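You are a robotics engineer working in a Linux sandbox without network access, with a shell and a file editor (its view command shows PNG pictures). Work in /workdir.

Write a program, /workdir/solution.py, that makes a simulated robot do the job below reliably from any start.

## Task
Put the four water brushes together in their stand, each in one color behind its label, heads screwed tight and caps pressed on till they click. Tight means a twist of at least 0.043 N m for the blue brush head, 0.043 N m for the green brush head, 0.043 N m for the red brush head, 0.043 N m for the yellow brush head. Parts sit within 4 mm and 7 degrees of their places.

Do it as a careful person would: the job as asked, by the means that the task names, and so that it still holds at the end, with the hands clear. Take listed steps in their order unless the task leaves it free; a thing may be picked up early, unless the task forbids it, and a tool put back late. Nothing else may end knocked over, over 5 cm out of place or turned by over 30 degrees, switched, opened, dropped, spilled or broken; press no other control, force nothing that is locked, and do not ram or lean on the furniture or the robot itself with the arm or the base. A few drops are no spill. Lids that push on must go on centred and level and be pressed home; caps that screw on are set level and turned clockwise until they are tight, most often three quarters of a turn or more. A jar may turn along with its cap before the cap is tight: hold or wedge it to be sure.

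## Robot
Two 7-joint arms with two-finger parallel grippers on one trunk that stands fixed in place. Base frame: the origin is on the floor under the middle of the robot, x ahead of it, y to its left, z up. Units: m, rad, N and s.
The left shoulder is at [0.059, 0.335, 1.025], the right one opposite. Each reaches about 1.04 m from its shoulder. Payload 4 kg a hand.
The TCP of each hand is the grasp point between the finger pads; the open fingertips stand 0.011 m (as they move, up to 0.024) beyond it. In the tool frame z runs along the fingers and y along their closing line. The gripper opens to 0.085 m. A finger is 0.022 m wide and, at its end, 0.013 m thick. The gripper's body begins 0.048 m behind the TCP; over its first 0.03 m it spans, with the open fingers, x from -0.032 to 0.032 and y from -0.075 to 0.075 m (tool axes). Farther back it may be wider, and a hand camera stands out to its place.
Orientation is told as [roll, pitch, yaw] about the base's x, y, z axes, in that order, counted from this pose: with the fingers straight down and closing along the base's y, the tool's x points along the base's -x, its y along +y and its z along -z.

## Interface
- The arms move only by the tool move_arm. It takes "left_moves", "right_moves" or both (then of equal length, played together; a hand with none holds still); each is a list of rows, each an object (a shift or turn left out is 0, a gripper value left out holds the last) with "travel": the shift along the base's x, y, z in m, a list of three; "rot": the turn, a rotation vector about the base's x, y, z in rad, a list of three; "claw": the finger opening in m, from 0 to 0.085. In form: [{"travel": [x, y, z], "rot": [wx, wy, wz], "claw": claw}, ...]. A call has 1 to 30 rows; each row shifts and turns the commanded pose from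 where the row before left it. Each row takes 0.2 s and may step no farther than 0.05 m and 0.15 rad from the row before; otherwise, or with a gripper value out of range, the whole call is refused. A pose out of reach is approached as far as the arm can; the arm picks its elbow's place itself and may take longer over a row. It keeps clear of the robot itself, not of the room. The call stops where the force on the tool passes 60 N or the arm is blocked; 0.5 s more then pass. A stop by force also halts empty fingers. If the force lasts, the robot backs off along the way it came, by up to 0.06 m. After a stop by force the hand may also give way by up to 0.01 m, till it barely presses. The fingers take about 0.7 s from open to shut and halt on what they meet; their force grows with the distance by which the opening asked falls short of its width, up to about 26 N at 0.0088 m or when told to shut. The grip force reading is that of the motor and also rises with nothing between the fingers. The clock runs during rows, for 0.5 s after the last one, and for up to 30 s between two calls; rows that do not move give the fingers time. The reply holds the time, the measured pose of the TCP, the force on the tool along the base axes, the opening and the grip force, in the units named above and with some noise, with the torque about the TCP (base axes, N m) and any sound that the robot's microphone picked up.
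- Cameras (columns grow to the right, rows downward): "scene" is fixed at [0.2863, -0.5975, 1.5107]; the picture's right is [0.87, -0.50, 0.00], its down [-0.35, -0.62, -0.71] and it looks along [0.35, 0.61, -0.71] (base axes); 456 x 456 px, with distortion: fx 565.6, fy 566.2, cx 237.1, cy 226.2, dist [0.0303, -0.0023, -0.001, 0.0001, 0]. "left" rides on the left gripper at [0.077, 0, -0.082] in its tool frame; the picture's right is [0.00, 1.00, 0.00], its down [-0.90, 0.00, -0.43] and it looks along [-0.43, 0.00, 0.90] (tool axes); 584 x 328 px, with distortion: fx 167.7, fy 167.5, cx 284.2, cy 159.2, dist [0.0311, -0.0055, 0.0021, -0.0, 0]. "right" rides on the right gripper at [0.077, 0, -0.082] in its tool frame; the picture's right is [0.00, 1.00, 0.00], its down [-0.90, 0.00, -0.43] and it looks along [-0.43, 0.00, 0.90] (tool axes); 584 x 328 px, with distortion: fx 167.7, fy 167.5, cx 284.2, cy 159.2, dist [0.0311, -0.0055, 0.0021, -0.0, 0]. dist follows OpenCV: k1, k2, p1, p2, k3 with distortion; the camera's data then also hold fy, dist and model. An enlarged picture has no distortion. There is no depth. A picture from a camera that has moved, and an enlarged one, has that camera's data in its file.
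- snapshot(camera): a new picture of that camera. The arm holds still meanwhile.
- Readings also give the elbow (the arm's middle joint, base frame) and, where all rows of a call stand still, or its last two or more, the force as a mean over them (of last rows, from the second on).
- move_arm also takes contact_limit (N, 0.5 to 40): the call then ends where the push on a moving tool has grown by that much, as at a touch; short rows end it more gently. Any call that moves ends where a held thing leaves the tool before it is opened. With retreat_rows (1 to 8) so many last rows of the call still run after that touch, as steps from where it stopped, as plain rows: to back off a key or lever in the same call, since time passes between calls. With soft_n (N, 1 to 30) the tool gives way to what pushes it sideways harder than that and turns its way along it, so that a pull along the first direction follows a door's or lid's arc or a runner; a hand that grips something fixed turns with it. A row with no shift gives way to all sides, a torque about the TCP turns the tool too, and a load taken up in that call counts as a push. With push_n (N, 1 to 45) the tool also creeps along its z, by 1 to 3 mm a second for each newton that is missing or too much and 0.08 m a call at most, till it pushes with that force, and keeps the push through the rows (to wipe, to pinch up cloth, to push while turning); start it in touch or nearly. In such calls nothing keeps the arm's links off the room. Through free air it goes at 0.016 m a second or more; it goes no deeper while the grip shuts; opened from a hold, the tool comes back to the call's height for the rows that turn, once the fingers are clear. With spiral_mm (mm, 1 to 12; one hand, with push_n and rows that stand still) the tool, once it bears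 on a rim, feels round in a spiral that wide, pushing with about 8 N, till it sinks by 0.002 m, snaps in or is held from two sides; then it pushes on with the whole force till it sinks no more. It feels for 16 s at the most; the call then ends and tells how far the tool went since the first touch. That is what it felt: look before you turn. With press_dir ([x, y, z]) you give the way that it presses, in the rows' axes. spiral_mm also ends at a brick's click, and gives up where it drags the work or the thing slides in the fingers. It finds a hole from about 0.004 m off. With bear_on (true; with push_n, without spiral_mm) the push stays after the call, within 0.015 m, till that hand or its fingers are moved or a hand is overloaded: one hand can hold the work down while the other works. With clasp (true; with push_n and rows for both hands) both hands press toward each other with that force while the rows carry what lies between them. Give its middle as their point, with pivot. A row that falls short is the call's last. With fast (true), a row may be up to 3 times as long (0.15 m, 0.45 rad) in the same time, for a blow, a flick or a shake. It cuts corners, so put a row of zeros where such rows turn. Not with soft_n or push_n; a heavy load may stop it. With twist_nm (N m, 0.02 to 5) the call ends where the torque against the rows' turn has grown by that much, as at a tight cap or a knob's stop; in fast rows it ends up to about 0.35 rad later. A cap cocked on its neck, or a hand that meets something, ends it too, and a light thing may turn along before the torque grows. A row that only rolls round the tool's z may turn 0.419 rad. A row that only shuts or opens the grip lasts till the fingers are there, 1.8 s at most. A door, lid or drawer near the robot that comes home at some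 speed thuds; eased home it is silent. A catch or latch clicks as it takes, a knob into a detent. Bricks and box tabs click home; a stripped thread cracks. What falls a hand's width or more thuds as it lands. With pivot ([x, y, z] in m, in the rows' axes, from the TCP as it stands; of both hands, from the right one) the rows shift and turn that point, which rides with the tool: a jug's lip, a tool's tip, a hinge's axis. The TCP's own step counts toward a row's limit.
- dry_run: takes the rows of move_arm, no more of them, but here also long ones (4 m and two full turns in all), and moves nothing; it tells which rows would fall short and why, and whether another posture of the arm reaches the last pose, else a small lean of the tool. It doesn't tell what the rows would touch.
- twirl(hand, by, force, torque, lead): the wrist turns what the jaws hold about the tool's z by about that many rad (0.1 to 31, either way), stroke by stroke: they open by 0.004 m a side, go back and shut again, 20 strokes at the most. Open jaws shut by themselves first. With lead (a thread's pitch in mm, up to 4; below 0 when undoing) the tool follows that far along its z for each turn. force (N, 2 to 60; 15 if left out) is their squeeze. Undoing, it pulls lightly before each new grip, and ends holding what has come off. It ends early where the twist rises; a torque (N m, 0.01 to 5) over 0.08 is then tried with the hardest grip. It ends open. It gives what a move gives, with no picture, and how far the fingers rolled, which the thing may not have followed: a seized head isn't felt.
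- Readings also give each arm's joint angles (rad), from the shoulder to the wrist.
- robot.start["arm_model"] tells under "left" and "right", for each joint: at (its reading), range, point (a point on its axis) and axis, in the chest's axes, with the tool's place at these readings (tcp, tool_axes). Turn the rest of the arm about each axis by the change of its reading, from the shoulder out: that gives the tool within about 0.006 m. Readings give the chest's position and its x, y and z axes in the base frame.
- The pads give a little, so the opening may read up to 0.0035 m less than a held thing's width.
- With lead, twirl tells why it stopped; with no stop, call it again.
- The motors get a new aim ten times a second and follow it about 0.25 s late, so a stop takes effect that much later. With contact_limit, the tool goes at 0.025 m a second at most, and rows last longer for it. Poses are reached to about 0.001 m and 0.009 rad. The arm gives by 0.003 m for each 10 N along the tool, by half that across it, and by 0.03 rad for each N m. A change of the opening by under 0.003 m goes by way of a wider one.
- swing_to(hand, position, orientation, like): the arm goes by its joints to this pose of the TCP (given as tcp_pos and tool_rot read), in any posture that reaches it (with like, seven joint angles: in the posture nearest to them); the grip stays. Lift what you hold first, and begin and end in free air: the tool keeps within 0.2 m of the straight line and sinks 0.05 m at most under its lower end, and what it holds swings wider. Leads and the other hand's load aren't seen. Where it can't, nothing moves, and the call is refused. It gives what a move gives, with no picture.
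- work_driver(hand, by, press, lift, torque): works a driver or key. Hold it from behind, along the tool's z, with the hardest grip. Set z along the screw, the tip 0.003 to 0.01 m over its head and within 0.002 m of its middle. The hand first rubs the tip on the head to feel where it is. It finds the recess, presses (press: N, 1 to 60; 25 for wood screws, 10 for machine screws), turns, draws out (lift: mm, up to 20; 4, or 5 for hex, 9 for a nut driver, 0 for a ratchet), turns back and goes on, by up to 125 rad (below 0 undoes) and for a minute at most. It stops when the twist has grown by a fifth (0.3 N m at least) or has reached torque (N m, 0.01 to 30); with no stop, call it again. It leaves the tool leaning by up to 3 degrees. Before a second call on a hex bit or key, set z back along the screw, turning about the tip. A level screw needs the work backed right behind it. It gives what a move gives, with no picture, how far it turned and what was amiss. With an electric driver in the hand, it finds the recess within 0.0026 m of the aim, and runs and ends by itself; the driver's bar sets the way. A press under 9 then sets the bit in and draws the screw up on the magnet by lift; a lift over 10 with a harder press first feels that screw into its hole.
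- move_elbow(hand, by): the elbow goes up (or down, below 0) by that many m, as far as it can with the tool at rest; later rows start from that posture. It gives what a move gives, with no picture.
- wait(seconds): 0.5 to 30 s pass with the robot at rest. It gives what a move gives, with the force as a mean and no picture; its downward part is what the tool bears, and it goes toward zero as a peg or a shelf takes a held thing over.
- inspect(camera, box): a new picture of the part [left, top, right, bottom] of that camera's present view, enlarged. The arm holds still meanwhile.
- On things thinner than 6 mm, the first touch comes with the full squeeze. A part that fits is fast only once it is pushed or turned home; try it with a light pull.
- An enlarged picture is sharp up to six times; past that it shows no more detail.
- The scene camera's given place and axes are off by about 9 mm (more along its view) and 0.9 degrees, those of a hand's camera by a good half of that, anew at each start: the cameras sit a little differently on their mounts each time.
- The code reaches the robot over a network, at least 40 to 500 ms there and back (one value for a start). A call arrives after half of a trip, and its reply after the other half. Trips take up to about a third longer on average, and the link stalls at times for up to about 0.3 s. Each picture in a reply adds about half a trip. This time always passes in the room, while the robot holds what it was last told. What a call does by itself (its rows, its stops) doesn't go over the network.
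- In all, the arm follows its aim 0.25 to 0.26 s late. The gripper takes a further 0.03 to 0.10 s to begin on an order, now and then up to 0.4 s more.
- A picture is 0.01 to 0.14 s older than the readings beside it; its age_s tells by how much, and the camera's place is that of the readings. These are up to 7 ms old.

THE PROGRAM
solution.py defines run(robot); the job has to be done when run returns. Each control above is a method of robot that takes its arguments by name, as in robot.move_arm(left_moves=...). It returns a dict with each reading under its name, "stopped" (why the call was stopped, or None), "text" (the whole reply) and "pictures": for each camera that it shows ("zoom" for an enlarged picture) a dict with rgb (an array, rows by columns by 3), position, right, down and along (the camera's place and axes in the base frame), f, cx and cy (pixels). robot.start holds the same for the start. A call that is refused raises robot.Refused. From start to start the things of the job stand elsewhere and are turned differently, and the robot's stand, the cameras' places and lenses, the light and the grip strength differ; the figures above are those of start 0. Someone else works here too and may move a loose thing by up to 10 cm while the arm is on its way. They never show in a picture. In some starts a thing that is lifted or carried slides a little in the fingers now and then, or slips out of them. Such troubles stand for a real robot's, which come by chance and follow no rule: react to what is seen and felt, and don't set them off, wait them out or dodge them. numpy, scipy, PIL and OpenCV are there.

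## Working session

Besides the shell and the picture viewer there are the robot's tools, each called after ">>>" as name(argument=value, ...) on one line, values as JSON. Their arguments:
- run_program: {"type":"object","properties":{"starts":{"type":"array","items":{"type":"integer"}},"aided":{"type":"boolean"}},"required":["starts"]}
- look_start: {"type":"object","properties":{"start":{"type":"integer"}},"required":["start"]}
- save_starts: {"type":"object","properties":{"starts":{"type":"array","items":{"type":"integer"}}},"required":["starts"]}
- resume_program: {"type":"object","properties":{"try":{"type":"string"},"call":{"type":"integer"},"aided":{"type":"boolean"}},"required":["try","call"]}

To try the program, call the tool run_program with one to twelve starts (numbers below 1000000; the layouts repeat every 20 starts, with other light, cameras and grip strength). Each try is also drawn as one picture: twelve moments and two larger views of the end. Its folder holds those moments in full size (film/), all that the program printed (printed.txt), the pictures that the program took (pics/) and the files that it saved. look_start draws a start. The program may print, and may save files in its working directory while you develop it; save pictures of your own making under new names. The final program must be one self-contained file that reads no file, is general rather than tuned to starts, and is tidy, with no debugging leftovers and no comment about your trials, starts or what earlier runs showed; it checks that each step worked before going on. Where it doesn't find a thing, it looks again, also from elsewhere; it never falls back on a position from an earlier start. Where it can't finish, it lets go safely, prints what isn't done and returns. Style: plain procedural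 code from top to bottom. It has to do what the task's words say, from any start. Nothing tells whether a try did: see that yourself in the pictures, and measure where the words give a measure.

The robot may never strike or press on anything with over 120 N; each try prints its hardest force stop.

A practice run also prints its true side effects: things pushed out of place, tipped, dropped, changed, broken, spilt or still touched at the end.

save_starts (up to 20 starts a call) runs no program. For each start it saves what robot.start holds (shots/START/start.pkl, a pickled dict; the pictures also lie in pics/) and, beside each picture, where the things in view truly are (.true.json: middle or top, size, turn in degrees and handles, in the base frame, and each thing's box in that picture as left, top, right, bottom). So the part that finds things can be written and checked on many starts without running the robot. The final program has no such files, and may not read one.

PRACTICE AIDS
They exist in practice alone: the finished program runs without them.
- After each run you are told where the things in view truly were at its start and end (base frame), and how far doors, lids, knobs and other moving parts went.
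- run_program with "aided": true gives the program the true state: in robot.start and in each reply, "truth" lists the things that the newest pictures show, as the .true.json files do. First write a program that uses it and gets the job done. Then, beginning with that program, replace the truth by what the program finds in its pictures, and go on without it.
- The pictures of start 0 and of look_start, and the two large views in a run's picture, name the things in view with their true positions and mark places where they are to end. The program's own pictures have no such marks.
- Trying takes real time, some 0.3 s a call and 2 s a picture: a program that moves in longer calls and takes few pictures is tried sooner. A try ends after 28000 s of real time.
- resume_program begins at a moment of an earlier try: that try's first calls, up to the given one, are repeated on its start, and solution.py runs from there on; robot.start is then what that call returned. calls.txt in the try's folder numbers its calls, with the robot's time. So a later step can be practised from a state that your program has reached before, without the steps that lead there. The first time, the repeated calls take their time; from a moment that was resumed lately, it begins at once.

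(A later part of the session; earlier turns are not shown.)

```bash
cd /workdir && cat src/c_vision.py
```

```text
# ---------------------------------------------------------------- pictures

def camera_pose(hand, tool):
    mount = MOUNT[hand]
    nominal = compose(tool, (CAMERA_PLACE, CAMERA_AXES))
    return compose(nominal, (mount[:3], Rotation.from_rotvec(mount[3:6]).as_matrix()))


def eye(view, mount=None):
    mount = MOUNT[view["hand"]] if mount is None else mount
    return compose(view["told"], (mount[:3], Rotation.from_rotvec(mount[3:6]).as_matrix()))


def project(view, points, mount=None):
    mount = MOUNT[view["hand"]] if mount is None else mount
    local = place(inverse(eye(view, mount)), points)
    return view["centre"] + view["f"] * (1 + mount[6]) * local[..., :2] / np.maximum(local[..., 2:], 0.004)


def on_level(view, pixel, height):
    """Where the ray through a pixel meets the level plane at this height."""
    origin, axes = eye(view)
    ray = axes @ np.append((pixel - view["centre"]) / (view["f"] * (1 + MOUNT[view["hand"]][6])), 1)
    return origin + ray * (height - origin[2]) / min(ray[2], -1e-3)


def pixels_per_metre(view, point):
    return view["f"] / max(place(inverse(eye(view)), point)[2], 0.02)


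def make_view(hand, shot, screens):
    axes = Rotation.from_matrix(np.column_stack([shot["right"], shot["down"], shot["along"]])).as_matrix()
    smooth = cv2.GaussianBlur(shot["rgb"].astype(np.float32), (0, 0), 0.8)
    hue, saturation, value = cv2.split(cv2.cvtColor(smooth, cv2.COLOR_RGB2HSV))
    vivid = np.clip((saturation * value - 3) / 4, 0, 1)
    paint = {colour: vivid * np.clip((spread - abs(wrap(hue - middle))) / 5 + 0.5, 0, 1)
             * np.clip((saturation - least) / 0.12 + 0.5, 0, 1)
             for colour, (middle, spread, least) in COLOURS.items()}
    return {"hand": hand, "told": (place(tool_pose(hand), CAMERA_PLACE), axes), "f": shot["f"],
            "centre": np.array([shot["cx"], shot["cy"]]), "smooth": smooth, "paint": paint,
            "wood": (abs(hue - 24) < 20) & (saturation > 0.3), "glare": value > 245, "screens": screens}


def picture(hand, points, margin):
    """An enlarged picture of these points and a margin around them."""
    call("wait", seconds=0.5)
    lens = ROBOT["link"].start["pictures"][hand]
    size = np.array(lens["rgb"].shape[1::-1])
    padded = np.reshape(points, (-1, 1, 3)) + margin * CORNERS
    local = place(inverse(camera_pose(hand, tool_pose(hand))), padded.reshape(-1, 3))
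    pixels = np.clip([lens["cx"], lens["cy"]] + lens["f"] * local[:, :2] / np.maximum(local[:, 2:], 0.02), 0, size)
    half = size * max((np.ptp(pixels, axis=0) / size).max(), 1 / 5.8) / 2
    middle = np.clip((pixels.min(axis=0) + pixels.max(axis=0)) / 2, half, size - half)
    box = [int(round(edge)) for edge in (*(middle - half), *(middle + half))]
    shot = call("inspect", camera=hand, box=box)["pictures"]["zoom"]
    hands = [place(tool_pose(side), list(itertools.product(*box.T)))
             for side in SIDE for box in hand_boxes(READINGS[side + "_width"])[:7]]
    brushes = [place(socket(colour, SEAT[kind]), 1.05 * points) for colour in COLOURS
               for kind in KINDS[:STACKED[colour]] for _, points in body(kind, MOUTH[kind] * (kind == "barrel"))]
    return make_view(hand, shot, (hands, brushes))


def viewpoints(hand, points, bearings, elevation, distance):
    """Tool poses from which the camera sees all the points clear of the fingers, the best ones first."""
    now, boxes = posture(hand, tool_pose(hand)), bulk(hand)
    rotations = np.array([attitude(yaw, tilt) for yaw in range(0, 360, 15) for tilt in range(-50, 61, 10)])
    options = []
    for (rank, bearing), higher, farther in itertools.product(enumerate(bearings), (0, 10, 20), (0, 0.04, 0.08)):
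        origin = points[0] + (distance + farther) * direction(bearing, elevation + higher)
        sight = (points - origin) @ rotations @ CAMERA_AXES
        across, down = (sight[..., :2] / np.maximum(sight[..., 2:], MM)).T
        for k in np.flatnonzero(((abs(across) < 1.2) & (down > -0.82) & (down < 0.05)).all(axis=0)):
            pose = (origin - rotations[k] @ CAMERA_PLACE, rotations[k])
            if lowest(pose, boxes) > SCENE["table"] + 0.07 and in_reach(hand, pose):
                joints = posture(hand, pose)
                cost = (rank / 4 + higher / 8 + farther / 0.05 + across[0, k] ** 2 + (down[0, k] + 0.3) ** 2
                        + abs(joints - now).max() / 150 + max(0, 30 - joints[4]) / 20)
                options.append((cost, pose))
    return [pose for _, pose in sorted(options, key=lambda option: option[0])]


def in_sight(points, origin, screens):
    sight = np.linspace(points, [origin], 25)[4:].reshape(-1, 1, 3)
    return (np.linalg.norm(sight - screens[:, :3], axis=2) - screens[:, 3]).min() > 0.007


def look(hand, points, bearings, elevation, distance, reserved=()):
    """Brings the hand's camera to about this elevation and distance from the first of the points.

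    Nothing may hide the first two points. The bearings come in the order of preference. The reserved
    poses are kept free for the other hand, which will be in the first of them when the picture is taken.
    """
    points, boxes = np.array(points), bulk(hand)
    poses = viewpoints(hand, points, bearings, elevation, distance)

    for _ in range(2):
        balls = [obstacles()] + [hand_balls(pose) for pose in (*reserved, tool_pose(OTHER[hand]))]
        screens, balls = np.vstack(balls[:2]), np.vstack(balls)
        screens = screens[np.linalg.norm(screens[:, :2] - points[0, :2], axis=1) > 0.035]
        suitable = (pose for pose in poses if clearance(pose, boxes, balls) > 0.016
                    and in_sight(points[:2], place(pose, CAMERA_PLACE), screens))
        if any(travel(hand, pose) for pose in itertools.islice(suitable, 12)):
            return
        park(OTHER[hand])
    raise Setback(f"the {hand} camera finds no place to look from")


def around(bearing):
    return bearing + np.array([0, 12, -12, 24, -24, 40, -40])


# ---------------------------------------------------------------- fitting outlines

def sample(image, pixels):
    pixels = np.asarray(pixels, np.float32)
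    grid = pixels.reshape(-1, 1, 2) if pixels.ndim == 2 else pixels
    values = cv2.remap(image, grid[..., 0], grid[..., 1], cv2.INTER_LINEAR, borderMode=cv2.BORDER_REPLICATE)
    return values[:, 0] if pixels.ndim == 2 else values


def fill(mask, pixels, value):
    hull = cv2.convexHull(np.clip(pixels, -3000, 3000).astype(np.float32))
    cv2.fillConvexPoly(mask, np.round(hull * 16).astype(np.int32), value, shift=4)


def draw(view, pieces, pose, mount=None):
    """An image of the body: 1 where its colour shows, 2 where another piece does, 3 where it is hidden."""
    origin = eye(view)[0]
    mask = np.zeros(view["glare"].shape, np.uint8)
    rays = np.array([place(pose, points.mean(axis=0)) - origin for _, points in pieces])
    for k in np.argsort(-np.linalg.norm(rays, axis=1)):
        fill(mask, project(view, place(pose, pieces[k][1]), mount), 1 if pieces[k][0] else 2)
    for screens, axes, margin in zip(view["screens"], (3, 2), (4 * MM, -8 * MM)):
        for corners in screens:
            behind = np.linalg.norm((corners.mean(axis=0) - origin)[:axes]) - np.linalg.norm(rays.mean(axis=0)[:axes])
            if behind < margin and place(inverse(eye(view)), corners)[:, 2].min() > 0.01:
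                fill(mask, project(view, corners), 3)
    mask[:3], mask[-3:], mask[:, :3], mask[:, -3:] = 3, 3, 3, 3
    return mask


def mask_at(mask, pixels):
    columns, rows = np.clip(np.round(pixels).astype(int), 0, np.array(mask.shape[::-1]) - 1).T
    return mask[rows, columns]


def outline(mask, pixels, wanted=1):
    """Spots on the visible outline, as a matrix that blends the corners, with outward normals."""
    corners = np.vstack(pixels)
    blends, normals, first = [], [], 0
    for piece in pixels:
        hull = first + cv2.convexHull(piece.astype(np.float32), returnPoints=False)[:, 0]
        first += len(piece)
        edges = corners[np.roll(hull, -1)] - corners[hull]
        lengths = np.linalg.norm(edges, axis=1) + 1e-9
        along = np.arange(0, lengths.sum(), max(2.5, lengths.sum() / 150))
        k = np.searchsorted(np.cumsum(lengths)[:-1], along, side="right")
        share = 1 - (np.cumsum(lengths)[k] - along) / lengths[k]
        blend = np.zeros((len(k), len(corners)))
        blend[np.arange(len(k)), hull[k]] = 1 - share
        blend[np.arange(len(k)), np.roll(hull, -1)[k]] += share
        blends.append(blend)
        normals.append(edges[k][:, ::-1] * [1, -1] / lengths[k, None])
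    blends, normals = np.vstack(blends), np.vstack(normals)
    ahead, behind = (mask_at(mask, blends @ corners + step * normals) for step in (1.8, -1.8))
    kept = ((ahead == wanted) != (behind == wanted)) & (ahead != 3) & (behind != 3)
    return blends[kept], (normals * np.where(behind == wanted, 1, -1)[:, None])[kept]


def find_edges(view, colour, spots, normals, scale, reach):
    """How far along each normal the colour's edge lies, in pixels, and how sure that is."""
    inner, outer = int(max(2, 1.8 * MM * scale)), int(max(2, MM * scale))
    reach = max(reach * scale, 0.6)
    half = int(2.5 * reach) + inner + 3
    steps = np.arange(-half, half + 1)
    probes = spots[:, None] + steps[:, None] * normals[:, None]
    slope = np.linalg.norm(np.gradient(sample(view["smooth"], probes), axis=1), axis=2)
    before, after = np.roll(slope, 1, axis=1), np.roll(slope, -1, axis=1)
    weight = (slope >= before) * (slope > after) * slope ** 2 / (slope ** 2 + 12)
    if colour:
        paint = sample(view["paint"][colour], probes)
        inside = np.roll(uniform_filter1d(paint, inner, axis=1), (inner + 1) // 2, axis=1)
        outside = np.roll(uniform_filter1d(paint, outer, axis=1), -(outer // 2 + 2), axis=1)
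        weight *= np.clip(2.5 * inside - 0.2, 0, 1) * (1 - outside) ** 2
    found = steps + np.clip(0.5 * (after - before) / (2 * slope - before - after + 1e-6), -0.5, 0.5)
    weight *= np.exp(-0.5 * (found / reach) ** 2) * (abs(steps) < half - inner)
    total = weight.sum(axis=1) + 1e-9
    return (weight * found).sum(axis=1) / total, total / (total + 0.2)


def fit(jobs, arrange, count, reach):
    """Fits unknowns, each of standard deviation 1, so that bodies cover their colour in the views.

    A job is (view, colour, pieces); arrange(unknowns) gives the bodies' pose and the camera's mount.
    """
    def pixels_at(unknowns):
        pose, mount = arrange(unknowns)
        return [[project(view, place(pose, points), mount) for _, points in pieces] for view, _, pieces in jobs]

    unknowns = np.zeros(count)
    for reach in np.geomspace(reach, 0.18 * MM, 4 + int(2.5 * np.log2(reach / (0.18 * MM)))):
        pose, mount = arrange(unknowns)
        now = pixels_at(unknowns)
        nudged = [pixels_at(unknowns + 0.01 * step) for step in np.eye(count)]
        stiffness, pull = np.eye(count), -unknowns
        for k, (view, colour, pieces) in enumerate(jobs):
            blends, normals = outline(draw(view, pieces, pose, mount), now[k])
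            if len(blends) < 5:
                continue
            corners, scale = np.vstack(now[k]), pixels_per_metre(view, place(pose, pieces[0][1].mean(axis=0)))
            offsets, weights = find_edges(view, colour, blends @ corners, normals, scale, reach)
            slopes = np.column_stack([(blends @ (np.vstack(other[k]) - corners) * normals).sum(axis=1) / 0.01
                                      for other in nudged])
            weights *= min(1, 25 / len(weights)) / (0.3 ** 2 + (0.3 * reach * scale) ** 2)
            stiffness = stiffness + slopes.T @ (weights[:, None] * slopes)
            pull = pull + slopes.T @ (weights * offsets)
        unknowns = unknowns + np.linalg.solve(stiffness, pull)
    return arrange(unknowns)


def fit_pose(jobs, pose, shifts, turns, reach, pivot=None):
    """Fits a pose that is uncertain by these shifts (m) and these turns (degrees) about the pivot."""
    pivot = pose[0] if pivot is None else pivot
    shifts, turns = np.reshape(shifts, (-1, 3)), np.reshape(turns, (-1, 3))

    def arrange(unknowns):
        spin = turn(unknowns[len(shifts):] @ turns, 1)
        return (pivot + unknowns[:len(shifts)] @ shifts + spin @ (pose[0] - pivot), spin @ pose[1]), None

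    return fit(jobs, arrange, len(shifts) + len(turns), reach)[0]


def agreement(view, colour, pieces, pose, wanted=1):
    """From 0 to 1: how well the picture shows this body at this pose."""
    pixels = [project(view, place(pose, points)) for _, points in pieces]
    mask = draw(view, pieces, pose)
    mask[view["glare"] & (mask == 1) & (view["paint"][colour] < 0.5)] = 3
    blends, normals = outline(mask, pixels, wanted)
    if len(blends) < 10 or not (mask == wanted).any():
        return 0.0
    scale = pixels_per_metre(view, place(pose, pieces[0][1].mean(axis=0)))
    sure = find_edges(view, colour if wanted == 1 else None, blends @ np.vstack(pixels), normals, scale, 0.3 * MM)[1]
    share = view["paint"][colour][mask == wanted].mean()
    return min(1, 1.25 * sure.mean()) * (share if wanted == 1 else 1 - share)


def blobs(view, colour, height, thinnest):
    """Whole patches of a colour as (middle, length, bearing, image), laid onto the level plane at this height."""
    shape = np.array(view["glare"].shape[::-1])
    size = int(np.clip(thinnest * pixels_per_metre(view, on_level(view, shape / 2, height)), 1, 15))
    mask = cv2.morphologyEx((view["paint"][colour] > 0.5).astype(np.uint8), cv2.MORPH_OPEN,
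                            cv2.getStructuringElement(cv2.MORPH_ELLIPSE, (size, size)))
    found = []
    for contour in cv2.findContours(mask, cv2.RETR_EXTERNAL, cv2.CHAIN_APPROX_SIMPLE)[0]:
        if cv2.contourArea(contour) > 15 and (contour > 1).all() and (contour < shape - 2).all():
            hull = np.array([on_level(view, pixel, height)[:2] for pixel in cv2.convexHull(contour)[:, 0]])
            middle, sides, angle = cv2.minAreaRect(hull.astype(np.float32))
            image = cv2.drawContours(np.zeros_like(mask), [contour], 0, 1, -1) > 0
            found.append((np.array([*middle, height]), max(sides), angle + 90 * (sides[1] > sides[0]), image))
    return found


# ---------------------------------------------------------------- the stand and the cameras

def stand_agreement(view, pose):
    """The mean agreement of the two labels that show best."""
    return np.mean(sorted(agreement(view, colour, label_body(colour), pose) for colour in COLOURS)[-2:])


def fit_stand(views, reach):
    """Corrects the stand's pose if all the views show it about there, and tells whether they do."""
    jobs = [(view, colour, label_body(colour)) for view in views for colour in COLOURS]
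    pose = fit_pose(jobs, SCENE["stand"], reach * np.eye(3)[:2], 4 * UP, reach)
    if min(stand_agreement(view, pose) for view in views) < 0.45:
        return False
    SCENE["stand"] = pose
    return True


def spot_stand(view):
    """Looks for the row of four labels with the wooden top behind it, and reads their order."""
    height = SCENE["table"] + STAND_HEIGHT
    marks = [(colour, middle) for colour in COLOURS for middle, length, _, _ in blobs(view, colour, height, 4 * MM)
             if 0.025 < length < 0.07]
    patch = np.array([(x, LABEL_Y + y, 0) for x in np.linspace(-0.02, 0.02, 5) for y in (-0.002, 0.002)])
    top = np.array([(x, y, 0) for x in np.linspace(-0.115, 0.115, 12) for y in (-0.005, 0.025, 0.04)])
    orders = [tuple(SCENE["slots"])] if "slots" in SCENE else list(itertools.permutations(COLOURS))
    best = (3.1, None, None)
    for (first, a), (second, b) in itertools.permutations(marks, 2):
        for i, j in itertools.combinations(range(4), 2):
            if first == second or abs(np.linalg.norm(b - a) / (SLOTS[j] - SLOTS[i]) - 1) > 0.15:
                continue
            rotation = turn(UP, azimuth(b - a))
            pose = ((a + b) / 2 - rotation @ [(SLOTS[i] + SLOTS[j]) / 2, LABEL_Y, 0], rotation)
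            labels = [project(view, place(pose, patch + [slot, 0, 0])) for slot in SLOTS]
            shown = {colour: [sample(view["paint"][colour], label).mean() for label in labels] for colour in COLOURS}
            wood = mask_at(view["wood"], project(view, place(pose, top))).mean()
            for order in orders:
                score = sum(shown[colour][k] for k, colour in enumerate(order)) + wood
                if score > best[0]:
                    best = (score, pose, order)
    if best[1] is not None:
        SCENE["stand"], SCENE["slots"] = best[1], dict(zip(best[2], SLOTS))
        leaflet = [(0.13 + 0.5 * z, y, z - STAND_HEIGHT) for y in np.linspace(-0.2, 0.2, 15)
                   for z in np.linspace(0, 0.26, 10)]
        SCENE.setdefault("leaflet", balls_at(best[1][0] + leaflet, 0.03))
    return best[1] is not None


def find_stand(hand):
    """Looks down on the table from one place after another until the stand shows."""
    for x, y in ((0.5, 0), (0.56, 0.08), (0.42, -0.05), (0.52, 0.25), (0.52, -0.25)):
        pose = (np.array([x, y + 0.05 * SIDE[hand], SCENE["table"] + 0.3]), attitude(10 * SIDE[hand], 15))
        if travel(hand, raised(hand, pose, 0, bulk(hand))):
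            area = [(x + ahead, y + aside, SCENE["table"]) for ahead in (-0.08, 0.24) for aside in (-0.2, 0.2)]
            if spot_stand(picture(hand, area, 0.0)):
                return
    raise Setback("the stand is not to be seen")


def calibration_views(hand):
    views = []
    labels = place(SCENE["stand"], [(slot, LABEL_Y, 0) for slot in SLOTS])
    for yaw, tilt, distance in ((20, 35, 0.2), (100, -22, 0.22), (170, -35, 0.19), (180, 0, 0.25), (265, 45, 0.19)):
        for share in (1, 0.7, 0.4, 0):
            rotation = attitude(yaw * SIDE[hand], share * tilt)
            sight = rotation @ CAMERA_AXES @ [0, -0.33, 0.94]
            pose = (labels.mean(axis=0) - distance * sight - rotation @ CAMERA_PLACE, rotation)
            pose = raised(hand, pose, SCENE["table"] + 0.09, bulk(hand))
            if posture(hand, pose)[4] > 20 and travel(hand, pose):
                views.append(picture(hand, labels, 0.035))
                break
    return views


def calibrate(hand):
    """Finds how the camera sits on its hand from views of the labels from several sides."""
    for _ in range(3):
        views, stand = calibration_views(hand), SCENE["stand"]

        def arrange(unknowns):
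            pose = (stand[0] + unknowns[:3] * [0.01, 0.01, 0.005], turn(UP, 3 * unknowns[3]) @ stand[1])
            return pose, unknowns[4:] * [0.005, 0.005, 0.005, 0.008, 0.008, 0.008, 0.006]

        jobs = [(view, colour, label_body(colour)) for view in views for colour in COLOURS]
        SCENE["stand"], MOUNT[hand] = fit(jobs, arrange, 11, 9 * MM)
        if len(views) >= 4 and min(stand_agreement(view, SCENE["stand"]) for view in views) > 0.5:
            SCENE["table"] = SCENE["stand"][0][2] - STAND_HEIGHT
            return
        MOUNT[hand] = np.zeros(7)
        find_stand(hand)
    raise Setback(f"the {hand} camera could not be calibrated")
```

```bash
cd /workdir && sed -n 1,280p src/d_task.py
```

```text
# ---------------------------------------------------------------- finding the parts

def hand_near(point):
    return "left" if point[1] > SCENE["stand"][0][1] else "right"


def middle_of(part):
    return place(part["pose"], COLOUR_MIDDLE[part["kind"]] * UP)


def fit_part(view, kind, colour, pose):
    """Fits a standing or lying part, and sets it onto the table, a board or the stand if it is about that high."""
    pieces = body(kind)
    middle = place(pose, COLOUR_MIDDLE[kind] * UP)
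    ray, spin = unit(middle - eye(view)[0]), 10 * UP * (pose[1][2, 2] < 0.5)
    pose = fit_pose([(view, colour, pieces)], pose, [3 * MM * AHEAD, 3 * MM * ACROSS, 15 * MM * ray], spin,
                    4 * MM, middle)
    foot = place(pose, pieces[0][1])[:, 2].min() - SCENE["table"]
    level = min((0, BOARD, RESTS if kind == "barrel" else 0, STAND_HEIGHT), key=lambda height: abs(height - foot))
    if abs(level - foot) < 4 * MM:
        pose = shifted(pose, ray * (level - foot) / ray[2])
        pose = fit_pose([(view, colour, pieces)], pose, [MM * AHEAD, MM * ACROSS], spin / 4, MM)
        foot = BOARD if level == RESTS else level
    score = agreement(view, colour, pieces, pose)
    rank = score + 0.2 * (agreement(view, colour, pieces, pose, 2) if kind == "head" else score)
    return {"kind": kind, "colour": colour, "pose": pose, "floor": SCENE["table"] + foot, "score": score, "rank": rank}


def explain_patch(view, colour, middle, bearing, image):
    """The part, standing or lying, that explains a patch of colour best."""
    painted = view["paint"][colour] > 0.5
    rotations = [np.eye(3)] + [turn(UP, bearing + 90 + extra) @ turn(AHEAD, 90) for extra in range(0, 360, 30)]
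    guesses = [(kind, (middle - COLOUR_MIDDLE[kind] * rotation[:, 2], rotation))
               for kind in KINDS[STACKED[colour]:] for rotation in rotations]

    def overlap(guess):
        covered = draw(view, body(guess[0]), guess[1]) == 1
        return (covered & painted).sum() / (covered | image).sum()

    likely = sorted(guesses, key=overlap)[-5:]
    return max((fit_part(view, kind, colour, pose) for kind, pose in likely), key=lambda part: part["rank"])


def spot_parts(view):
    """Notes the loose parts that a picture shows."""
    found = []
    for colour in COLOURS:
        for middle, length, bearing, image in blobs(view, colour, SCENE["table"] + 0.022, 5 * MM):
            taken = place(SCENE["stand"], [(SCENE["slots"][colour], y, 0.001) for y in (LABEL_Y, HOLE_Y)])
            if STACKED[colour] < 3 and 0.014 < length < 0.13 and not mask_at(image, project(view, taken)).any():
                found.append(explain_patch(view, colour, middle, bearing, image))
    for part in sorted(found, key=lambda part: part["rank"]):
        if part["score"] > 0.55:
            LOOSE[part["kind"], part["colour"]] = part


def make_room(hand, point):
    if np.linalg.norm((tool_pose(OTHER[hand])[0] - point)[:2]) < 0.22:
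        park(OTHER[hand])


def survey(hand, point, bearing=180):
    """Looks over the table around a point."""
    point = np.array([*point[:2], SCENE["table"] + BOARD])
    make_room(hand, point)
    rim = np.array([direction(angle) for angle in range(0, 360, 45)])
    look(hand, [point, *point + 0.1 * rim], around(bearing), 55, 0.29)
    spot_parts(picture(hand, point + 0.17 * rim, 0.0))


def find_part(name, attempt):
    """Looks closely at a loose part, and searches the table where it is not in its place."""
    stand = SCENE["stand"][0]
    elsewhere = [stand + (x, y, 0) for x, y in ((0, -0.3), (0, 0.3), (-0.06, 0), (0, -0.5), (0, 0.5))]
    for search in range(len(elsewhere) + 2):
        places = [SCENE["last seen"].get(name, stand)] + elsewhere
        if search:
            survey(hand_near(places[search - 1]), places[search - 1], 180 + 40 * wrap(attempt, 3))
        if name in LOOSE:
            point = SCENE["last seen"][name] = middle_of(LOOSE[name])
            hand = hand_near(point) if attempt % 4 < 3 else OTHER[hand_near(point)]
            make_room(hand, point)
            look(hand, [point, *point + 0.035 * CORNERS], around(180 + 50 * wrap(attempt, 3)), 50, 0.18)
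            view = picture(hand, [point], LENGTH[name[0]] / 2 + 0.02)
            del LOOSE[name]
            spot_parts(view)
            if name in LOOSE:
                return hand, view
    raise Setback("it is not to be seen")


# ---------------------------------------------------------------- choosing a grip and picking up

def holding(kind, yaw, tilt):
    """The tool's pose in the frame of a part that it holds with the lower end free."""
    rotation = attitude(yaw, tilt)
    tool = (-0.015 * rotation[:, 2], rotation)
    return shifted(tool, (FREE_END[kind] - lowest(tool, hand_boxes(WIDTH[kind])[:2])) * UP)


def tool_for(point, grip, yaw):
    """The tool's pose in which the part in it is upright with its bottom at the point."""
    rotation = turn(UP, yaw - yaw_of(grip[1].T)) @ grip[1].T
    return point - rotation @ grip[0], rotation


def yaws_at_stand(hand, kind, colour, grip):
    """The longest clockwise run of yaws in which the hand can put a part into its place."""
    boxes, balls = hand_boxes(WIDTH[kind] + GAP), obstacles(colour)
    row = azimuth(SCENE["stand"][1][:, 0])
    runs = [[]]
    for yaw in row + np.arange(450, -270, -180 if kind == "barrel" else -10):
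        before, home, over = (tool_for(socket(colour, SEAT[kind] + height)[0], grip, angle)
                              for angle, height in ((yaw + 10 * (kind != "barrel"), 0), (yaw, 0), (yaw, WITHDRAWAL)))
        if (in_reach(hand, before, home, over) and lowest(home, boxes) > SCENE["table"] + 0.012
                and clearance(home, boxes, balls) > 3 * MM):
            runs[-1].append(yaw)
        if not runs[-1] or runs[-1][-1] != yaw or kind == "barrel":
            runs.append([])
    run = max(runs, key=len)
    spare = max(0, len(run) - 20 if kind == "head" else len(run) - 1)
    return run[spare // 2:len(run) - (spare + 1) // 2]


def placing_cost(hand, kind, colour, tilt):
    """How awkward it is to put a part into its place with this tilt of the tool."""
    grip = inverse(holding(kind, 90, tilt))
    yaws = yaws_at_stand(hand, kind, colour, grip)
    if not yaws:
        return np.inf
    pitch = posture(hand, tool_for(socket(colour, SEAT[kind])[0], grip, yaws[0]))[4]
    short_stroke = 20 / len(yaws) if kind == "head" and abs(tilt) < 40 else 6 * (kind == "head")
    return max(0, 25 - pitch) / 15 + min(short_stroke, 6) + abs(tilt) / 25


def peg_risk(view, part, tool):
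    """From 0 to 1: how much it looks as if a peg stood where the fingers go."""
    if part["kind"] == "barrel" or lowest(tool, hand_boxes(0.03)) > part["floor"] + 0.016:
        return 0.0
    tips = place(tool, 0.02 * UP)
    ground = (np.array([*tips[:2], part["floor"]]), turn(UP, yaw_of(tool[1])))
    spots = [[(x, side * y, z) for z in (0.004, 0.007, 0.01)]
             for x in np.linspace(-0.013, 0.013, 11) for y in np.linspace(0.008, 0.03, 9) for side in (-1, 1)]
    suspect = np.where(draw(view, body(part["kind"]), part["pose"]) % 3 > 0, 0.2, view["wood"])
    return mask_at(suspect, project(view, place(ground, spots)).reshape(-1, 2)).reshape(-1, 3).min(axis=1).max()


def choose_grip(hand, part, view):
    """The best tool pose to pick up a part, with the part's pose in the tool."""
    kind, colour, standing = part["kind"], part["colour"], part["pose"][1][2, 2] > 0.5
    boxes, balls = hand_boxes(WIDTH[kind] + GAP), obstacles((kind, colour))
    now = posture(hand, tool_pose(hand))
    best = (np.inf, None, None)
    for tilt in sorted(TILTS, key=abs):
        placing = None
        for yaw in range(0, 360, 10) if standing and kind != "barrel" else (90, 270):
            square = compose(part["pose"], holding(kind, yaw, tilt))
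            square = shifted(square, max(0, part["floor"] + 1.5 * MM - lowest(square, hand_boxes(WIDTH[kind])[:2])) * UP)
            if square[1][2, 2] > -0.65 or lowest(square, boxes[4:]) < part["floor"] + 0.014:
                continue
            placing = placing_cost(hand, kind, colour, tilt) if placing is None else placing
            for skew in (0,) if standing else (0, 20, -20):
                pads = place(square, 0.015 * UP)
                tool = (pads + turn(UP, skew) @ (square[0] - pads), turn(UP, skew) @ square[1])
                if placing > best[0] or not in_reach(hand, tool, shifted(tool, WITHDRAWAL * UP)):
                    continue
                room, joints = clearance(tool, boxes, balls), posture(hand, tool)
                failures = sum(np.linalg.norm(tool[0] - old[0]) < 0.02 and abs(tool[1][:, 1] @ old[1][:, 1]) > 0.9
                               for old in SCENE["failed grips"])
                cost = (placing + max(0, 0.008 - room) / 0.002 + 5 * peg_risk(view, part, tool) + abs(skew) / 8
                        + max(0, 25 - joints[4]) / 15 + abs(joints - now).max() / 300 + 2 * failures)
                if room > -0.004 and cost < best[0]:
                    best = (cost, tool, compose(inverse(square), part["pose"]))
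    if best[1] is None:
        raise Setback(f"the {hand} hand finds no grip on it")
    return best[1:]


def close_on(hand, part, tool):
    """Comes down around a part from above and shuts the fingers on it."""
    if not move_to(hand, shifted(tool, MM * UP), 0.01, may_stop=True, contact_limit=4)["stopped"]:
        settle(hand, tool, 0.7 * MM)
        set_opening(hand, 0.0)
        if -4 * MM < READINGS[hand + "_width"] - WIDTH[part["kind"]] < 2 * MM:
            LOAD[hand] = part
            return
    SCENE["failed grips"].append(tool)
    let_go(hand, part["kind"])
    raise Setback("the fingers did not get hold of it")


def let_go(hand, kind):
    set_opening(hand, WIDTH[kind] + GAP)
    move_by(hand, WITHDRAWAL * UP, 0.02)


def hover_over(hand, kind, tool):
    set_opening(hand, WIDTH[kind] + GAP)
    if not travel(hand, shifted(tool, WITHDRAWAL * UP)):
        raise Setback(f"the {hand} hand finds no way to it")


def still_there(view, part):
    return view["paint"][part["colour"]][draw(view, body(part["kind"]), part["pose"]) == 1].mean() > 0.1


def fetch(name, attempt):
    """Finds a loose part and lifts it; tells with which hand."""
    hand, view = find_part(name, attempt)
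    part = LOOSE[name]
    tool, grip = choose_grip(hand, part, view)
    hover_over(hand, part["kind"], tool)
    if not still_there(picture(hand, [middle_of(part)], LENGTH[part["kind"]] / 2 + 0.01), part):
        raise Setback("it has been moved")
    close_on(hand, dict(part, grip=grip, taken=tool), tool)
    del LOOSE[name]
    move_by(hand, 0.03 * UP, 0.01)
    return hand


def give_back(hand):
    """Sets the part in a hand down where it was taken from."""
    part = LOAD[hand]
    tool = compose(part["pose"], inverse(part["grip"]))
    if not travel(hand, shifted(tool, 0.03 * UP)):
        raise Setback(f"the {hand} hand finds no way back")
    move_to(hand, tool, 0.005, may_stop=True, contact_limit=3)
    let_go(hand, part["kind"])
    LOOSE[part["kind"], part["colour"]] = part


# ---------------------------------------------------------------- watching the stand

def locate(views, kind, colour):
    """The pose of a part in the stand, and how well the views show it."""
    pieces = body(kind, 36 * MM * (kind == "barrel"))
    jobs = [(view, colour, pieces) for view in views]
    poses = [fit_pose(jobs, socket(colour, SEAT[kind] + height), np.diag([0.7, 0.7, 3]) * MM, np.eye(3)[:2], 3 * MM,
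                      socket(colour)[0]) for height in (0, 7 * MM, 14 * MM)]
    return max(((pose, min(agreement(view, colour, pieces, pose) for view in views)) for pose in poses),
               key=lambda fitted: fitted[1])


def count_parts(view, colour):
    return next((count for count in (3, 2, 1) if locate([view], KINDS[count - 1], colour)[1] > 0.45), 0)


def stack_points(colour, kind):
    """Where a part is held over its place, what it goes onto, its top, and the ends of the labels near it."""
    heights = (MOUTH[kind] + HOVER, max(SEAT[kind] - 0.01, MOUTH["barrel"] + HOVER), MOUTH[kind] + HOVER + 0.025)
    slots = [slot for slot in SLOTS if abs(slot - SCENE["slots"][colour]) < 0.07]
    labels = place(SCENE["stand"], [(slot + end, LABEL_Y, 0) for slot in slots for end in (-LABEL[0], LABEL[0])])
    return [*(socket(colour, height)[0] for height in heights), *labels]


def check_stack(hand, colour, aside=0):
    """Looks at a colour's hole from the front and counts its parts; a surprise needs a second look to be believed."""
    counts = [STACKED[colour]]
    for extra in (0, 25, -25, 12, -12):
        points = stack_points(colour, KINDS[min(STACKED[colour], 2)])
        look(hand, points, around(180 - SIDE[hand] * (25 - extra) + aside), 26, 0.19)
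        view = picture(hand, points, 0.01)
        if not fit_stand([view], 6 * MM):
            find_stand(hand)
            continue
        counts.append(count_parts(view, colour))
        if counts[-1] in counts[:-1]:
            STACKED[colour] = counts[-1]
            DONE.difference_update((kind, colour) for kind in KINDS[counts[-1]:])
            return view
    raise Setback("the stand is not to be made out")


def watch(hand, kind, colour, grip, yaws):
    """Brings the other hand's camera to where it sees a part between this hand's fingers."""
    watcher, off_jaws = OTHER[hand], 30 if kind == "head" else 0
    bearings = sorted(180 - SIDE[watcher] * np.arange(25, 110, 10),
                      key=lambda bearing: abs(abs(wrap(bearing - yaws[0] - 90, 180)) - off_jaws))
```

```bash
cd /workdir && sed -n 280,540p src/d_task.py; cat src/dev.py; cat build.sh ed.py lg.sh tl.sh mk.sh
```

```text
                      key=lambda bearing: abs(abs(wrap(bearing - yaws[0] - 90, 180)) - off_jaws))
    reserved = [tool_for(socket(colour, height)[0], grip, yaw) for yaw in yaws[::3] + yaws[-1:]
                for height in (MOUTH[kind] + HOVER, SEAT[kind], SEAT[kind] + WITHDRAWAL)]
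    look(watcher, stack_points(colour, kind), bearings, 16 if kind == "barrel" else 11, 0.19, reserved)


def watch_picture(hand, kind, colour):
    return picture(OTHER[hand], stack_points(colour, kind), 0.014)


# ---------------------------------------------------------------- putting a part in its place

def measure_grip(hand, view):
    """Finds how the part lies between the pads, where it may have slid."""
    part, tool = LOAD[hand], tool_pose(hand)
    pieces = body(part["kind"])
    pose = fit_pose([(view, part["colour"], pieces)], compose(tool, part["grip"]), (tool[1] * [3, 0.2, 3]).T * MM,
                    6 * tool[1][:, 1], 5 * MM, place(tool, 0.015 * UP))
    if agreement(view, part["colour"], pieces, pose) < 0.35:
        raise Setback("it is not to be made out between the fingers")
    part["grip"] = compose(inverse(tool), pose)


def aim(hand, first_view):
    """Brings the part in the hand just over its place; gives that point and the yaws to work in."""
    part = LOAD[hand]
    kind, colour = part["kind"], part["colour"]
    for _ in range(3):
        yaws = yaws_at_stand(hand, kind, colour, part["grip"])
        if not yaws:
            give_back(hand)
            raise Setback("it lies badly in the fingers")
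        watch(hand, kind, colour, part["grip"], yaws)
        if not travel(hand, tool_for(socket(colour, MOUTH[kind] + HOVER)[0], part["grip"], yaws[0])):
            raise Setback(f"the {hand} hand finds no way to the stand")
        views = [first_view, watch_picture(hand, kind, colour)]
        if not fit_stand(views, 2 * MM) and kind == "barrel":
            raise Setback("the stand has shifted")
        expected = place(tool_pose(hand), part["grip"][0])
        measure_grip(hand, views[1])
        if np.linalg.norm(place(tool_pose(hand), part["grip"][0]) - expected) < 3 * MM:
            break
    mouth = socket(colour, MOUTH[kind])[0]
    if kind != "barrel":
        below = KINDS[KINDS.index(kind) - 1]
        pose, score = locate(views, below, colour)
        if score < 0.4:
            raise Setback(f"the {below} is not to be made out")
        mouth = place(pose, (MOUTH[kind] - SEAT[below]) * UP)
    move_to(hand, tool_for(mouth + 3 * MM * UP, part["grip"], yaws[0]), 0.01, may_stop=True, contact_limit=4)
    settle(hand, tool_for(mouth + 2 * MM * UP, part["grip"], yaws[0]), 0.4 * MM, 8)
    return mouth, yaws


def held_bottom(hand):
    return place(tool_pose(hand), LOAD[hand]["grip"][0])


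def press(hand, force, rows, **options):
    return play(hand, [{}] * rows, may_stop=True, push_n=force, press_dir=[0, 0, -1], **options)


def enter(hand, mouth):
    """Lowers the part in the hand until it is caught in its place, or else lifts it again."""
    kind = LOAD[hand]["kind"]
    if kind == "head":
        press(hand, 4, 5)
    else:
        move_by(hand, (SEAT[kind] - MOUTH[kind] + 4 * MM) * UP, 0.004, may_stop=True, contact_limit=4)
    if mouth[2] - held_bottom(hand)[2] < CAUGHT[kind]:
        press(hand, 8, 2, spiral_mm=3)
    if mouth[2] - held_bottom(hand)[2] < CAUGHT[kind]:
        move_by(hand, (mouth[2] + HOVER - held_bottom(hand)[2]) * UP, 0.01)
        raise Setback("it did not go into its place")


def take_hold(hand, kind, colour, first_view):
    """Grips a part that is in its place but not yet home; gives the yaws to work in."""
    tilt = min(TILTS, key=lambda tilt: placing_cost(hand, kind, colour, tilt))
    grip = inverse(holding(kind, 90, tilt))
    yaws = yaws_at_stand(hand, kind, colour, grip)
    if not yaws:
        raise Setback(f"the {hand} hand does not reach it")
    watch(hand, kind, colour, grip, yaws)
    views = [first_view, watch_picture(hand, kind, colour)]
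    fit_stand(views, 2 * MM)
    pose = locate(views, kind, colour)[0]
    tool = tool_for(pose[0], grip, yaws[0])
    hover_over(hand, kind, tool)
    close_on(hand, {"kind": kind, "colour": colour, "grip": grip}, tool)
    return yaws


def swivel(hand, centre, degrees, step, **options):
    """Turns the tool about the vertical through a point; tells whether that was stopped."""
    count = int(abs(degrees) / step) + 1
    rows = [{"rot": [0, 0, np.radians(degrees) / count]}] * count
    return play(hand, rows, may_stop=True, pivot=(centre - tool_pose(hand)[0]).tolist(), **options)["stopped"]


def twist(hand, centre, count):
    """The mean torque on the tool about the vertical through a point."""
    replies = [call("wait", seconds=0.5) for _ in range(count)]
    arm = tool_pose(hand)[0] - centre
    return np.mean([reply[hand + "_wrist_torque"][2] + np.cross(arm, reply[hand + "_mean force"])[2]
                    for reply in replies])


def snug(hand):
    """Turns the head on in small steps; gives the torque that it then holds."""
    centre = held_bottom(hand)
    for _ in range(8):
        swivel(hand, centre, -3, 3)
        if twist(hand, centre, 2) > 2.3 * TIGHT and (torque := twist(hand, centre, 5)) > 2.1 * TIGHT:
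            return torque
    return twist(hand, centre, 6)


def screw(hand, yaws):
    """Turns the head clockwise, stroke by stroke, until it is tight."""
    part, stroke = LOAD[hand], yaws[0] - yaws[-1]
    axis, tilt = held_bottom(hand), arccos(-tool_pose(hand)[1][2, 2])
    if stroke < 30 or tilt > 45:
        raise Setback("it needs another grip to be turned")
    for _ in range(int(2000 / stroke) + 1):
        stopped = swivel(hand, held_bottom(hand), -stroke, 8.4, twist_nm=2 * TIGHT, push_n=2.5, press_dir=[0, 0, -1])
        torque = snug(hand) if stopped else 0
        axis[2] = max(held_bottom(hand)[2], socket(part["colour"], SEAT["head"])[0][2])
        set_opening(hand, WIDTH["head"] + GAP)
        if stopped and torque - twist(hand, axis, 6) > 1.6 * TIGHT:
            return
        swivel(hand, axis, (yaws[0] - yaw_of(tool_pose(hand)[1]) + 90) % 360 - 90, 22, fast=True)
        settle(hand, tool_for(axis, part["grip"], yaws[0]), 0.8 * MM)
        set_opening(hand, 0.0)
        LOAD[hand] = part
    raise Setback("it does not get tight")


def press_home(hand):
    """Presses a barrel to the floor of its hole, or a cap on until it clicks."""
    part = LOAD[hand]
    for force in (5,) if part["kind"] == "barrel" else (7, 12, 18):
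        heard = press(hand, force, 7)["text"]
        if "snap" in heard or "click" in heard:
            return
    if held_bottom(hand)[2] > socket(part["colour"], SEAT[part["kind"]] + 1.5 * MM)[0][2]:
        raise Setback("it does not go home")


def check_home(hand, kind, colour):
    """Looks whether a part that was let go stands as low as it should."""
    view = watch_picture(hand, kind, colour)
    fit_stand([view], 3 * MM)
    pose, score = locate([view], kind, colour)
    if score < 0.45:
        pose, score = locate([check_stack(hand, colour)], kind, colour)
    if score < 0.45 or pose[0][2] > socket(colour, SEAT[kind] + 3 * MM)[0][2]:
        raise Setback("it does not look home")


def mount(kind, colour, attempt):
    """Puts a part into its place, fastens it, and looks whether it is home."""
    name, level = (kind, colour), KINDS.index(kind)
    known = middle_of(LOOSE[name]) if name in LOOSE else SCENE["last seen"].get(name, SCENE["stand"][0])
    hand = next((side for side in SIDE if LOAD[side]), hand_near(known))
    view = check_stack(hand, colour, 15 * wrap(attempt, 3))
    if STACKED[colour] < level:
        raise Setback("the part under it is missing")
    if STACKED[colour] == level:
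        if LOAD[hand] is None and fetch(name, attempt) != hand:
            hand = OTHER[hand]
            view = check_stack(hand, colour)
        mouth, yaws = aim(hand, view)
        enter(hand, mouth)
        STACKED[colour] += 1
    else:
        yaws = take_hold(hand, kind, colour, view)
    try:
        if kind == "head":
            screw(hand, yaws)
        else:
            press_home(hand)
    finally:
        let_go(hand, kind)
    check_home(hand, kind, colour)
    DONE.add(name)


# ---------------------------------------------------------------- the whole job

def begin(robot):
    ROBOT["link"] = robot
    READINGS.update(robot.start)
    SCENE.update({"table": 0.76, "last seen": {}, "failed grips": []})
    STACKED.update(dict.fromkeys(COLOURS, 0))
    for hand in SIDE:
        shoulder = robot.start["arm_model"][hand]["point"][1]
        ROBOT[hand + " shoulder"] = robot.start["chest position"] + shoulder @ np.array(robot.start["chest axes"])
        MOUNT[hand], LOAD[hand] = np.zeros(7), None


def get_bearings():
    """Finds the stand, calibrates both cameras on its labels and looks over the parts on either side."""
    for hand in SIDE:
        set_opening(hand, WIDTH["barrel"] + GAP)
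    park("right")
    find_stand("left")
    for hand in SIDE:
        calibrate(hand)
        survey(hand, SCENE["stand"][0] + 0.3 * SIDE[hand] * ACROSS)


def complete(kind, colour):
    """Tries to get one part home, and leaves the hands empty."""
    below = [(lower, colour) for lower in KINDS[:KINDS.index(kind)]]
    for attempt in range(8):
        if (kind, colour) not in DONE and DONE.issuperset(below):
            try:
                mount(kind, colour, attempt)
            except Setback as setback:
                print(f"{colour} {kind}: {setback}")
    for hand in SIDE:
        if LOAD[hand] is not None:
            give_back(hand)


def assemble():
    """Mounts all parts, looks the brushes over, and makes up once for what is missing."""
    order = sorted(COLOURS, key=lambda colour: -socket(colour)[0][1])
    for _ in range(2):
        for kind, colour in itertools.product(KINDS, order):
            complete(kind, colour)
        for colour in reversed(order):
            check_stack("right", colour)
        if len(DONE) == len(KINDS) * len(COLOURS):
            return


def clear_away(hand):
    """Puts down what a hand still holds and takes it out of the way."""
    if LOAD[hand] is not None:
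        give_back(hand)
    park(hand)


def run(robot):
    begin(robot)
    try:
        get_bearings()
        assemble()
    except (Setback, robot.Refused) as setback:
        print(f"Stopping: {setback}")
    for hand in SIDE:
        try:
            clear_away(hand)
        except (Setback, robot.Refused) as setback:
            print(f"The {hand} hand stays where it is: {setback}")
    missing = [f"{colour} {kind}" for kind in KINDS for colour in COLOURS if (kind, colour) not in DONE]
    print("Not done: " + ", ".join(missing) if missing else "All four brushes are together.")


# ======================= dev harness (not in the final program)
import pickle, time, traceback, copy, os
np.set_printoptions(precision=4,suppress=True,linewidth=220)
TRUTH={}; DEV={'n':0,'calls':0}; LOG=open('log.txt','w')
_print=print
def print(*a,**k):
    _print('[%6.1f]'%READINGS.get('time',0),*a,**k); _print('[%6.1f]'%READINGS.get('time',0),'>>',*a,file=LOG,flush=True)
def log(*a): _print('[%6.1f]'%READINGS.get('time',0),*a,file=LOG,flush=True)
_call=call
def call(control,**kw):
    DEV['calls']+=1
    try: r=_call(control,**kw)
    except Exception as e: log(DEV['calls'],control,'RAISED',repr(e),READINGS.get('stopped'),np.degrees(kw.get('like',0)).round()); raise
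    for t in r.get('truth',[]) or []: TRUTH[t['name']]=t
    h='left' if 'left_moves' in kw else 'right' if 'right_moves' in kw else kw.get('hand') or kw.get('camera') or DEV.get('h','right')
    DEV['h']=h
    extra=[l for l in r.get('text','').split('\n') if not l.startswith(('left_','right_','chest','time','stopped in')) and 'joints allow' not in l]
    opts={k:(np.round(v,4).tolist() if k=='pivot' else v) for k,v in kw.items() if not k.endswith('_moves') and k not in('hand','position','orientation','like','press_dir')}
    who=[f.name for f in traceback.extract_stack()[:-1] if f.name not in('call','play','move_to','move_by','<genexpr>','<listcomp>','g')][-2:]
    if control in('dry_run','inspect'):
        if control=='inspect' or 'fall short' in r['text']: log(DEV['calls'],control,who,h,opts,str(extra)[:400] if control=='dry_run' else '')
    else:
        p,R=tool_pose(h)
        log(DEV['calls'],control,who,h,len(kw.get(h+'_moves',[])),opts,'p',p,'yaw %.0f tilt %.0f'%(yaw_of(R),np.degrees(np.arcsin(-R[2,0]))),'F',r[h+'_wrist_force'],'M',r[h+'_wrist_torque'],'w',r[h+'_width'],'j',np.round(r[h+'_joint angles'],1).tolist(),('STOP '+r['stopped'][:150]) if r['stopped'] else '',str(extra)[:300] if extra else '')
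    return r
_make_view=make_view
def make_view(hand,shot,hands):
    v=_make_view(hand,shot,hands); DEV['n']+=1; v['id']=DEV['n']
    who=[f.name for f in traceback.extract_stack()[:-1] if f.name not in('picture','watch_picture','<genexpr>','<listcomp>','g')][-1]
    name='v%03d_%s_%s'%(DEV['n'],who,hand); log('   VIEW',name,'skew',_mm(v['told'][0]-shot['position']))
    d=dict(hand=hand,shot={k:x for k,x in shot.items() if k!='rgb'},hands=hands,truth=dict(TRUTH),tools={h:tool_pose(h) for h in SIDE},
           state=dict(MOUNT=MOUNT,SCENE=SCENE,LOOSE=LOOSE,STACKED=STACKED,LOAD=LOAD,DONE=DONE),time=READINGS['time'],calls=DEV['calls'])
    pickle.dump(d,open(name+'.pkl','wb')); cv2.imwrite(name+'.png',shot['rgb'][...,::-1])
    return v
def _hook(name,after):
    f=globals()[name]
    def g(*a,**k):
        t=time.process_time(); r=f(*a,**k)
        try: log('   #',name,'(%.1fs)'%(time.process_time()-t),after(r,*a,**k))
        except Exception as e: log('   # hook error',name,repr(e))
        return r
    g.__name__=name; globals()[name]=g
def _mm(v): return (1000*np.asarray(v)).round(1).tolist()
def _tru(kind,colour):
    t=TRUTH.get(f'{colour} brush {kind}'); return t and (t['centre'],t['foot_top_z'],t['tilt'],t['yaw'])
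def _lean(p): return np.degrees(p[1][:2,2]).round(1).tolist()
def _parts(r,view):
    return ''.join('\n        %s %s mid %s axis %s floor %.1f score %.2f true %s'%(k,c,_mm(place(p['pose'],LENGTH[k]/2*UP)),p['pose'][1][:,2].round(2).tolist(),1000*(p['floor']-SCENE['table']),p['score'],_tru(k,c)) for (k,c),p in LOOSE.items() if not p.get('logged') and not p.update(logged=1))
_hook('spot_parts',_parts)
_hook('fit_stand',lambda r,views,reach:(bool(r),[round(float(stand_agreement(v,SCENE["stand"])),2) for v in views],_mm(SCENE['stand'][0]),round(float(azimuth(SCENE['stand'][1][:,0])),2),TRUTH.get('water brush stand',{}).get('centre'),TRUTH.get('water brush stand',{}).get('yaw')))
_hook('calibrate',lambda r,h:(h,_mm(MOUNT[h]),_mm(SCENE['stand'][0]),round(float(azimuth(SCENE['stand'][1][:,0])),2),list(SCENE['slots'])))
_hook('locate',lambda r,views,kind,colour:(kind,colour,len(views),'rel',_mm(place(inverse(socket(colour,SEAT[kind])),place(r[0],(.03*UP if kind=='barrel' else 0*UP)))-(.03*UP if kind=='barrel' else 0)),'lean',_lean(r[0]),'score %.2f'%r[1]))
_hook('choose_grip',lambda r,h,part,view:(h,_mm(r[0][0]),round(yaw_of(r[0][1])),'tilt',round(np.degrees(np.arcsin(-r[0][1][2,0]))),'peg',peg_risk(view,part,r[0]),'room',_mm(clearance(r[0],hand_boxes(WIDTH[part['kind']]+GAP),obstacles((part['kind'],part['colour']))))))
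def _st(r,view,part):
    seen=fit_part(view,part['kind'],part['colour'],part['pose'])
    return (bool(r),'share %.2f'%view['paint'][part['colour']][draw(view,body(part['kind']),part['pose'])==1].mean(),'agree %.2f'%agreement(view,part['colour'],body(part['kind']),part['pose']),'fit %.2f'%seen['score'],_mm(middle_of(seen)-middle_of(part)),'angle %.0f'%arccos(abs(unit(eye(view)[0]-middle_of(part))@part['pose'][1][:,2])))
_hook('still_there',_st)
_mg=measure_grip
def measure_grip(hand,view):
    part=LOAD[hand]; g=part['grip']
    try: _mg(hand,view)
    finally:
        n=part['grip']; pose=compose(tool_pose(hand),n)
        log('   # measure_grip',part['kind'],part['colour'],'shift',_mm(n[0]-g[0]),'turn %.1f'%np.degrees(rotvec(n[1]@g[1].T)[1]),'score %.2f'%agreement(view,part['colour'],body(part['kind']),pose),'bottom',_mm(pose[0]),'true',_tru(part['kind'],part['colour']))
_hook('aim',lambda r,h,v:('mouth',_mm(r[0]),'bottom-mouth',_mm(held_bottom(h)-r[0]),'yaws',round(r[1][0]),round(r[1][-1])))
_hook('enter',lambda r,h,mouth:_mm(held_bottom(h)-mouth))
_hook('press',lambda r,h,*a,**k:_mm(held_bottom(h)-socket(LOAD[h]['colour'],SEAT[LOAD[h]['kind']])[0]))
_hook('swivel',lambda r,h,*a,**k:LOAD[h] and _mm(held_bottom(h)-socket(LOAD[h]['colour'],SEAT['head'])[0]))
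_hook('twist',lambda r,h,c,n:(round(r,3),n))
_mount=mount
class Abort(BaseException): pass
def mount(kind,colour,attempt):
    if attempt>=DEV.get('limit',99): raise Abort('too many setbacks')
    log('=== MOUNT',kind,colour,attempt); _mount(kind,colour,attempt); log('=== OK',kind,colour,_tru(kind,colour))
_run=run
def run(robot):
    for t in robot.start.get('truth',[]) or []: TRUTH[t['name']]=t
    try: _run(robot)
    except Abort as e: print('ABORT',e)
    finally: log('cpu',time.process_time())
DEV['limit']=3
#!/bin/bash
# usage: build.sh tail.py... ; builds solution.py from the sources
cd /workdir/src; cat a_base.py b_motion.py c_vision.py "$@" > ../solution.py; python -m py_compile ../solution.py
a='/workdir/src/a_base.py'; b='/workdir/src/b_motion.py'; c='/workdir/src/c_vision.py'; d='/workdir/src/d_task.py'; dev='/workdir/src/dev.py'; mock='/workdir/mock.py'
def sub(path, old, new, count=1):
    s=open(path).read()
    assert old in s, (path, old[:60])
    open(path,'w').write(s.replace(old,new,count))
def cut(path, start, end, new):
    s=open(path).read(); i=s.index(start); j=s.index(end,i) if end else len(s)
    open(path,'w').write(s[:i]+new+s[j:])
#!/bin/bash
# lg.sh run [pattern] : the notes of a run's log
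grep -v "move_arm\|swing_to \[\| wait \|inspect" runs/$1/log.txt | cut -c1-${W:-200}
#!/bin/bash
# tl.sh run t0 t1
awk -v a=$2 -v b=$3 '{t=$0; if (t ~ /^\[/) {sub(/^\[ */,"",t); T=t+0}; if (T>=a && T<=b) print}' runs/$1/log.txt | sed "s/move_arm //; s/'//g; s/  */ /g" | cut -c1-${W:-230}
#!/bin/bash
# mk.sh "starts" [options] : mock runs, two at a time
cd /workdir; export OMP_NUM_THREADS=1 OPENBLAS_NUM_THREADS=1
S="$1"; shift
echo $S | tr ' ' '\n' | xargs -P 2 -I{} sh -c "python mock.py {} $* > v/m{}.txt 2>&1"
for s in $S; do tail -n ${N:-12} v/m$s.txt | cut -c1-200; done
```

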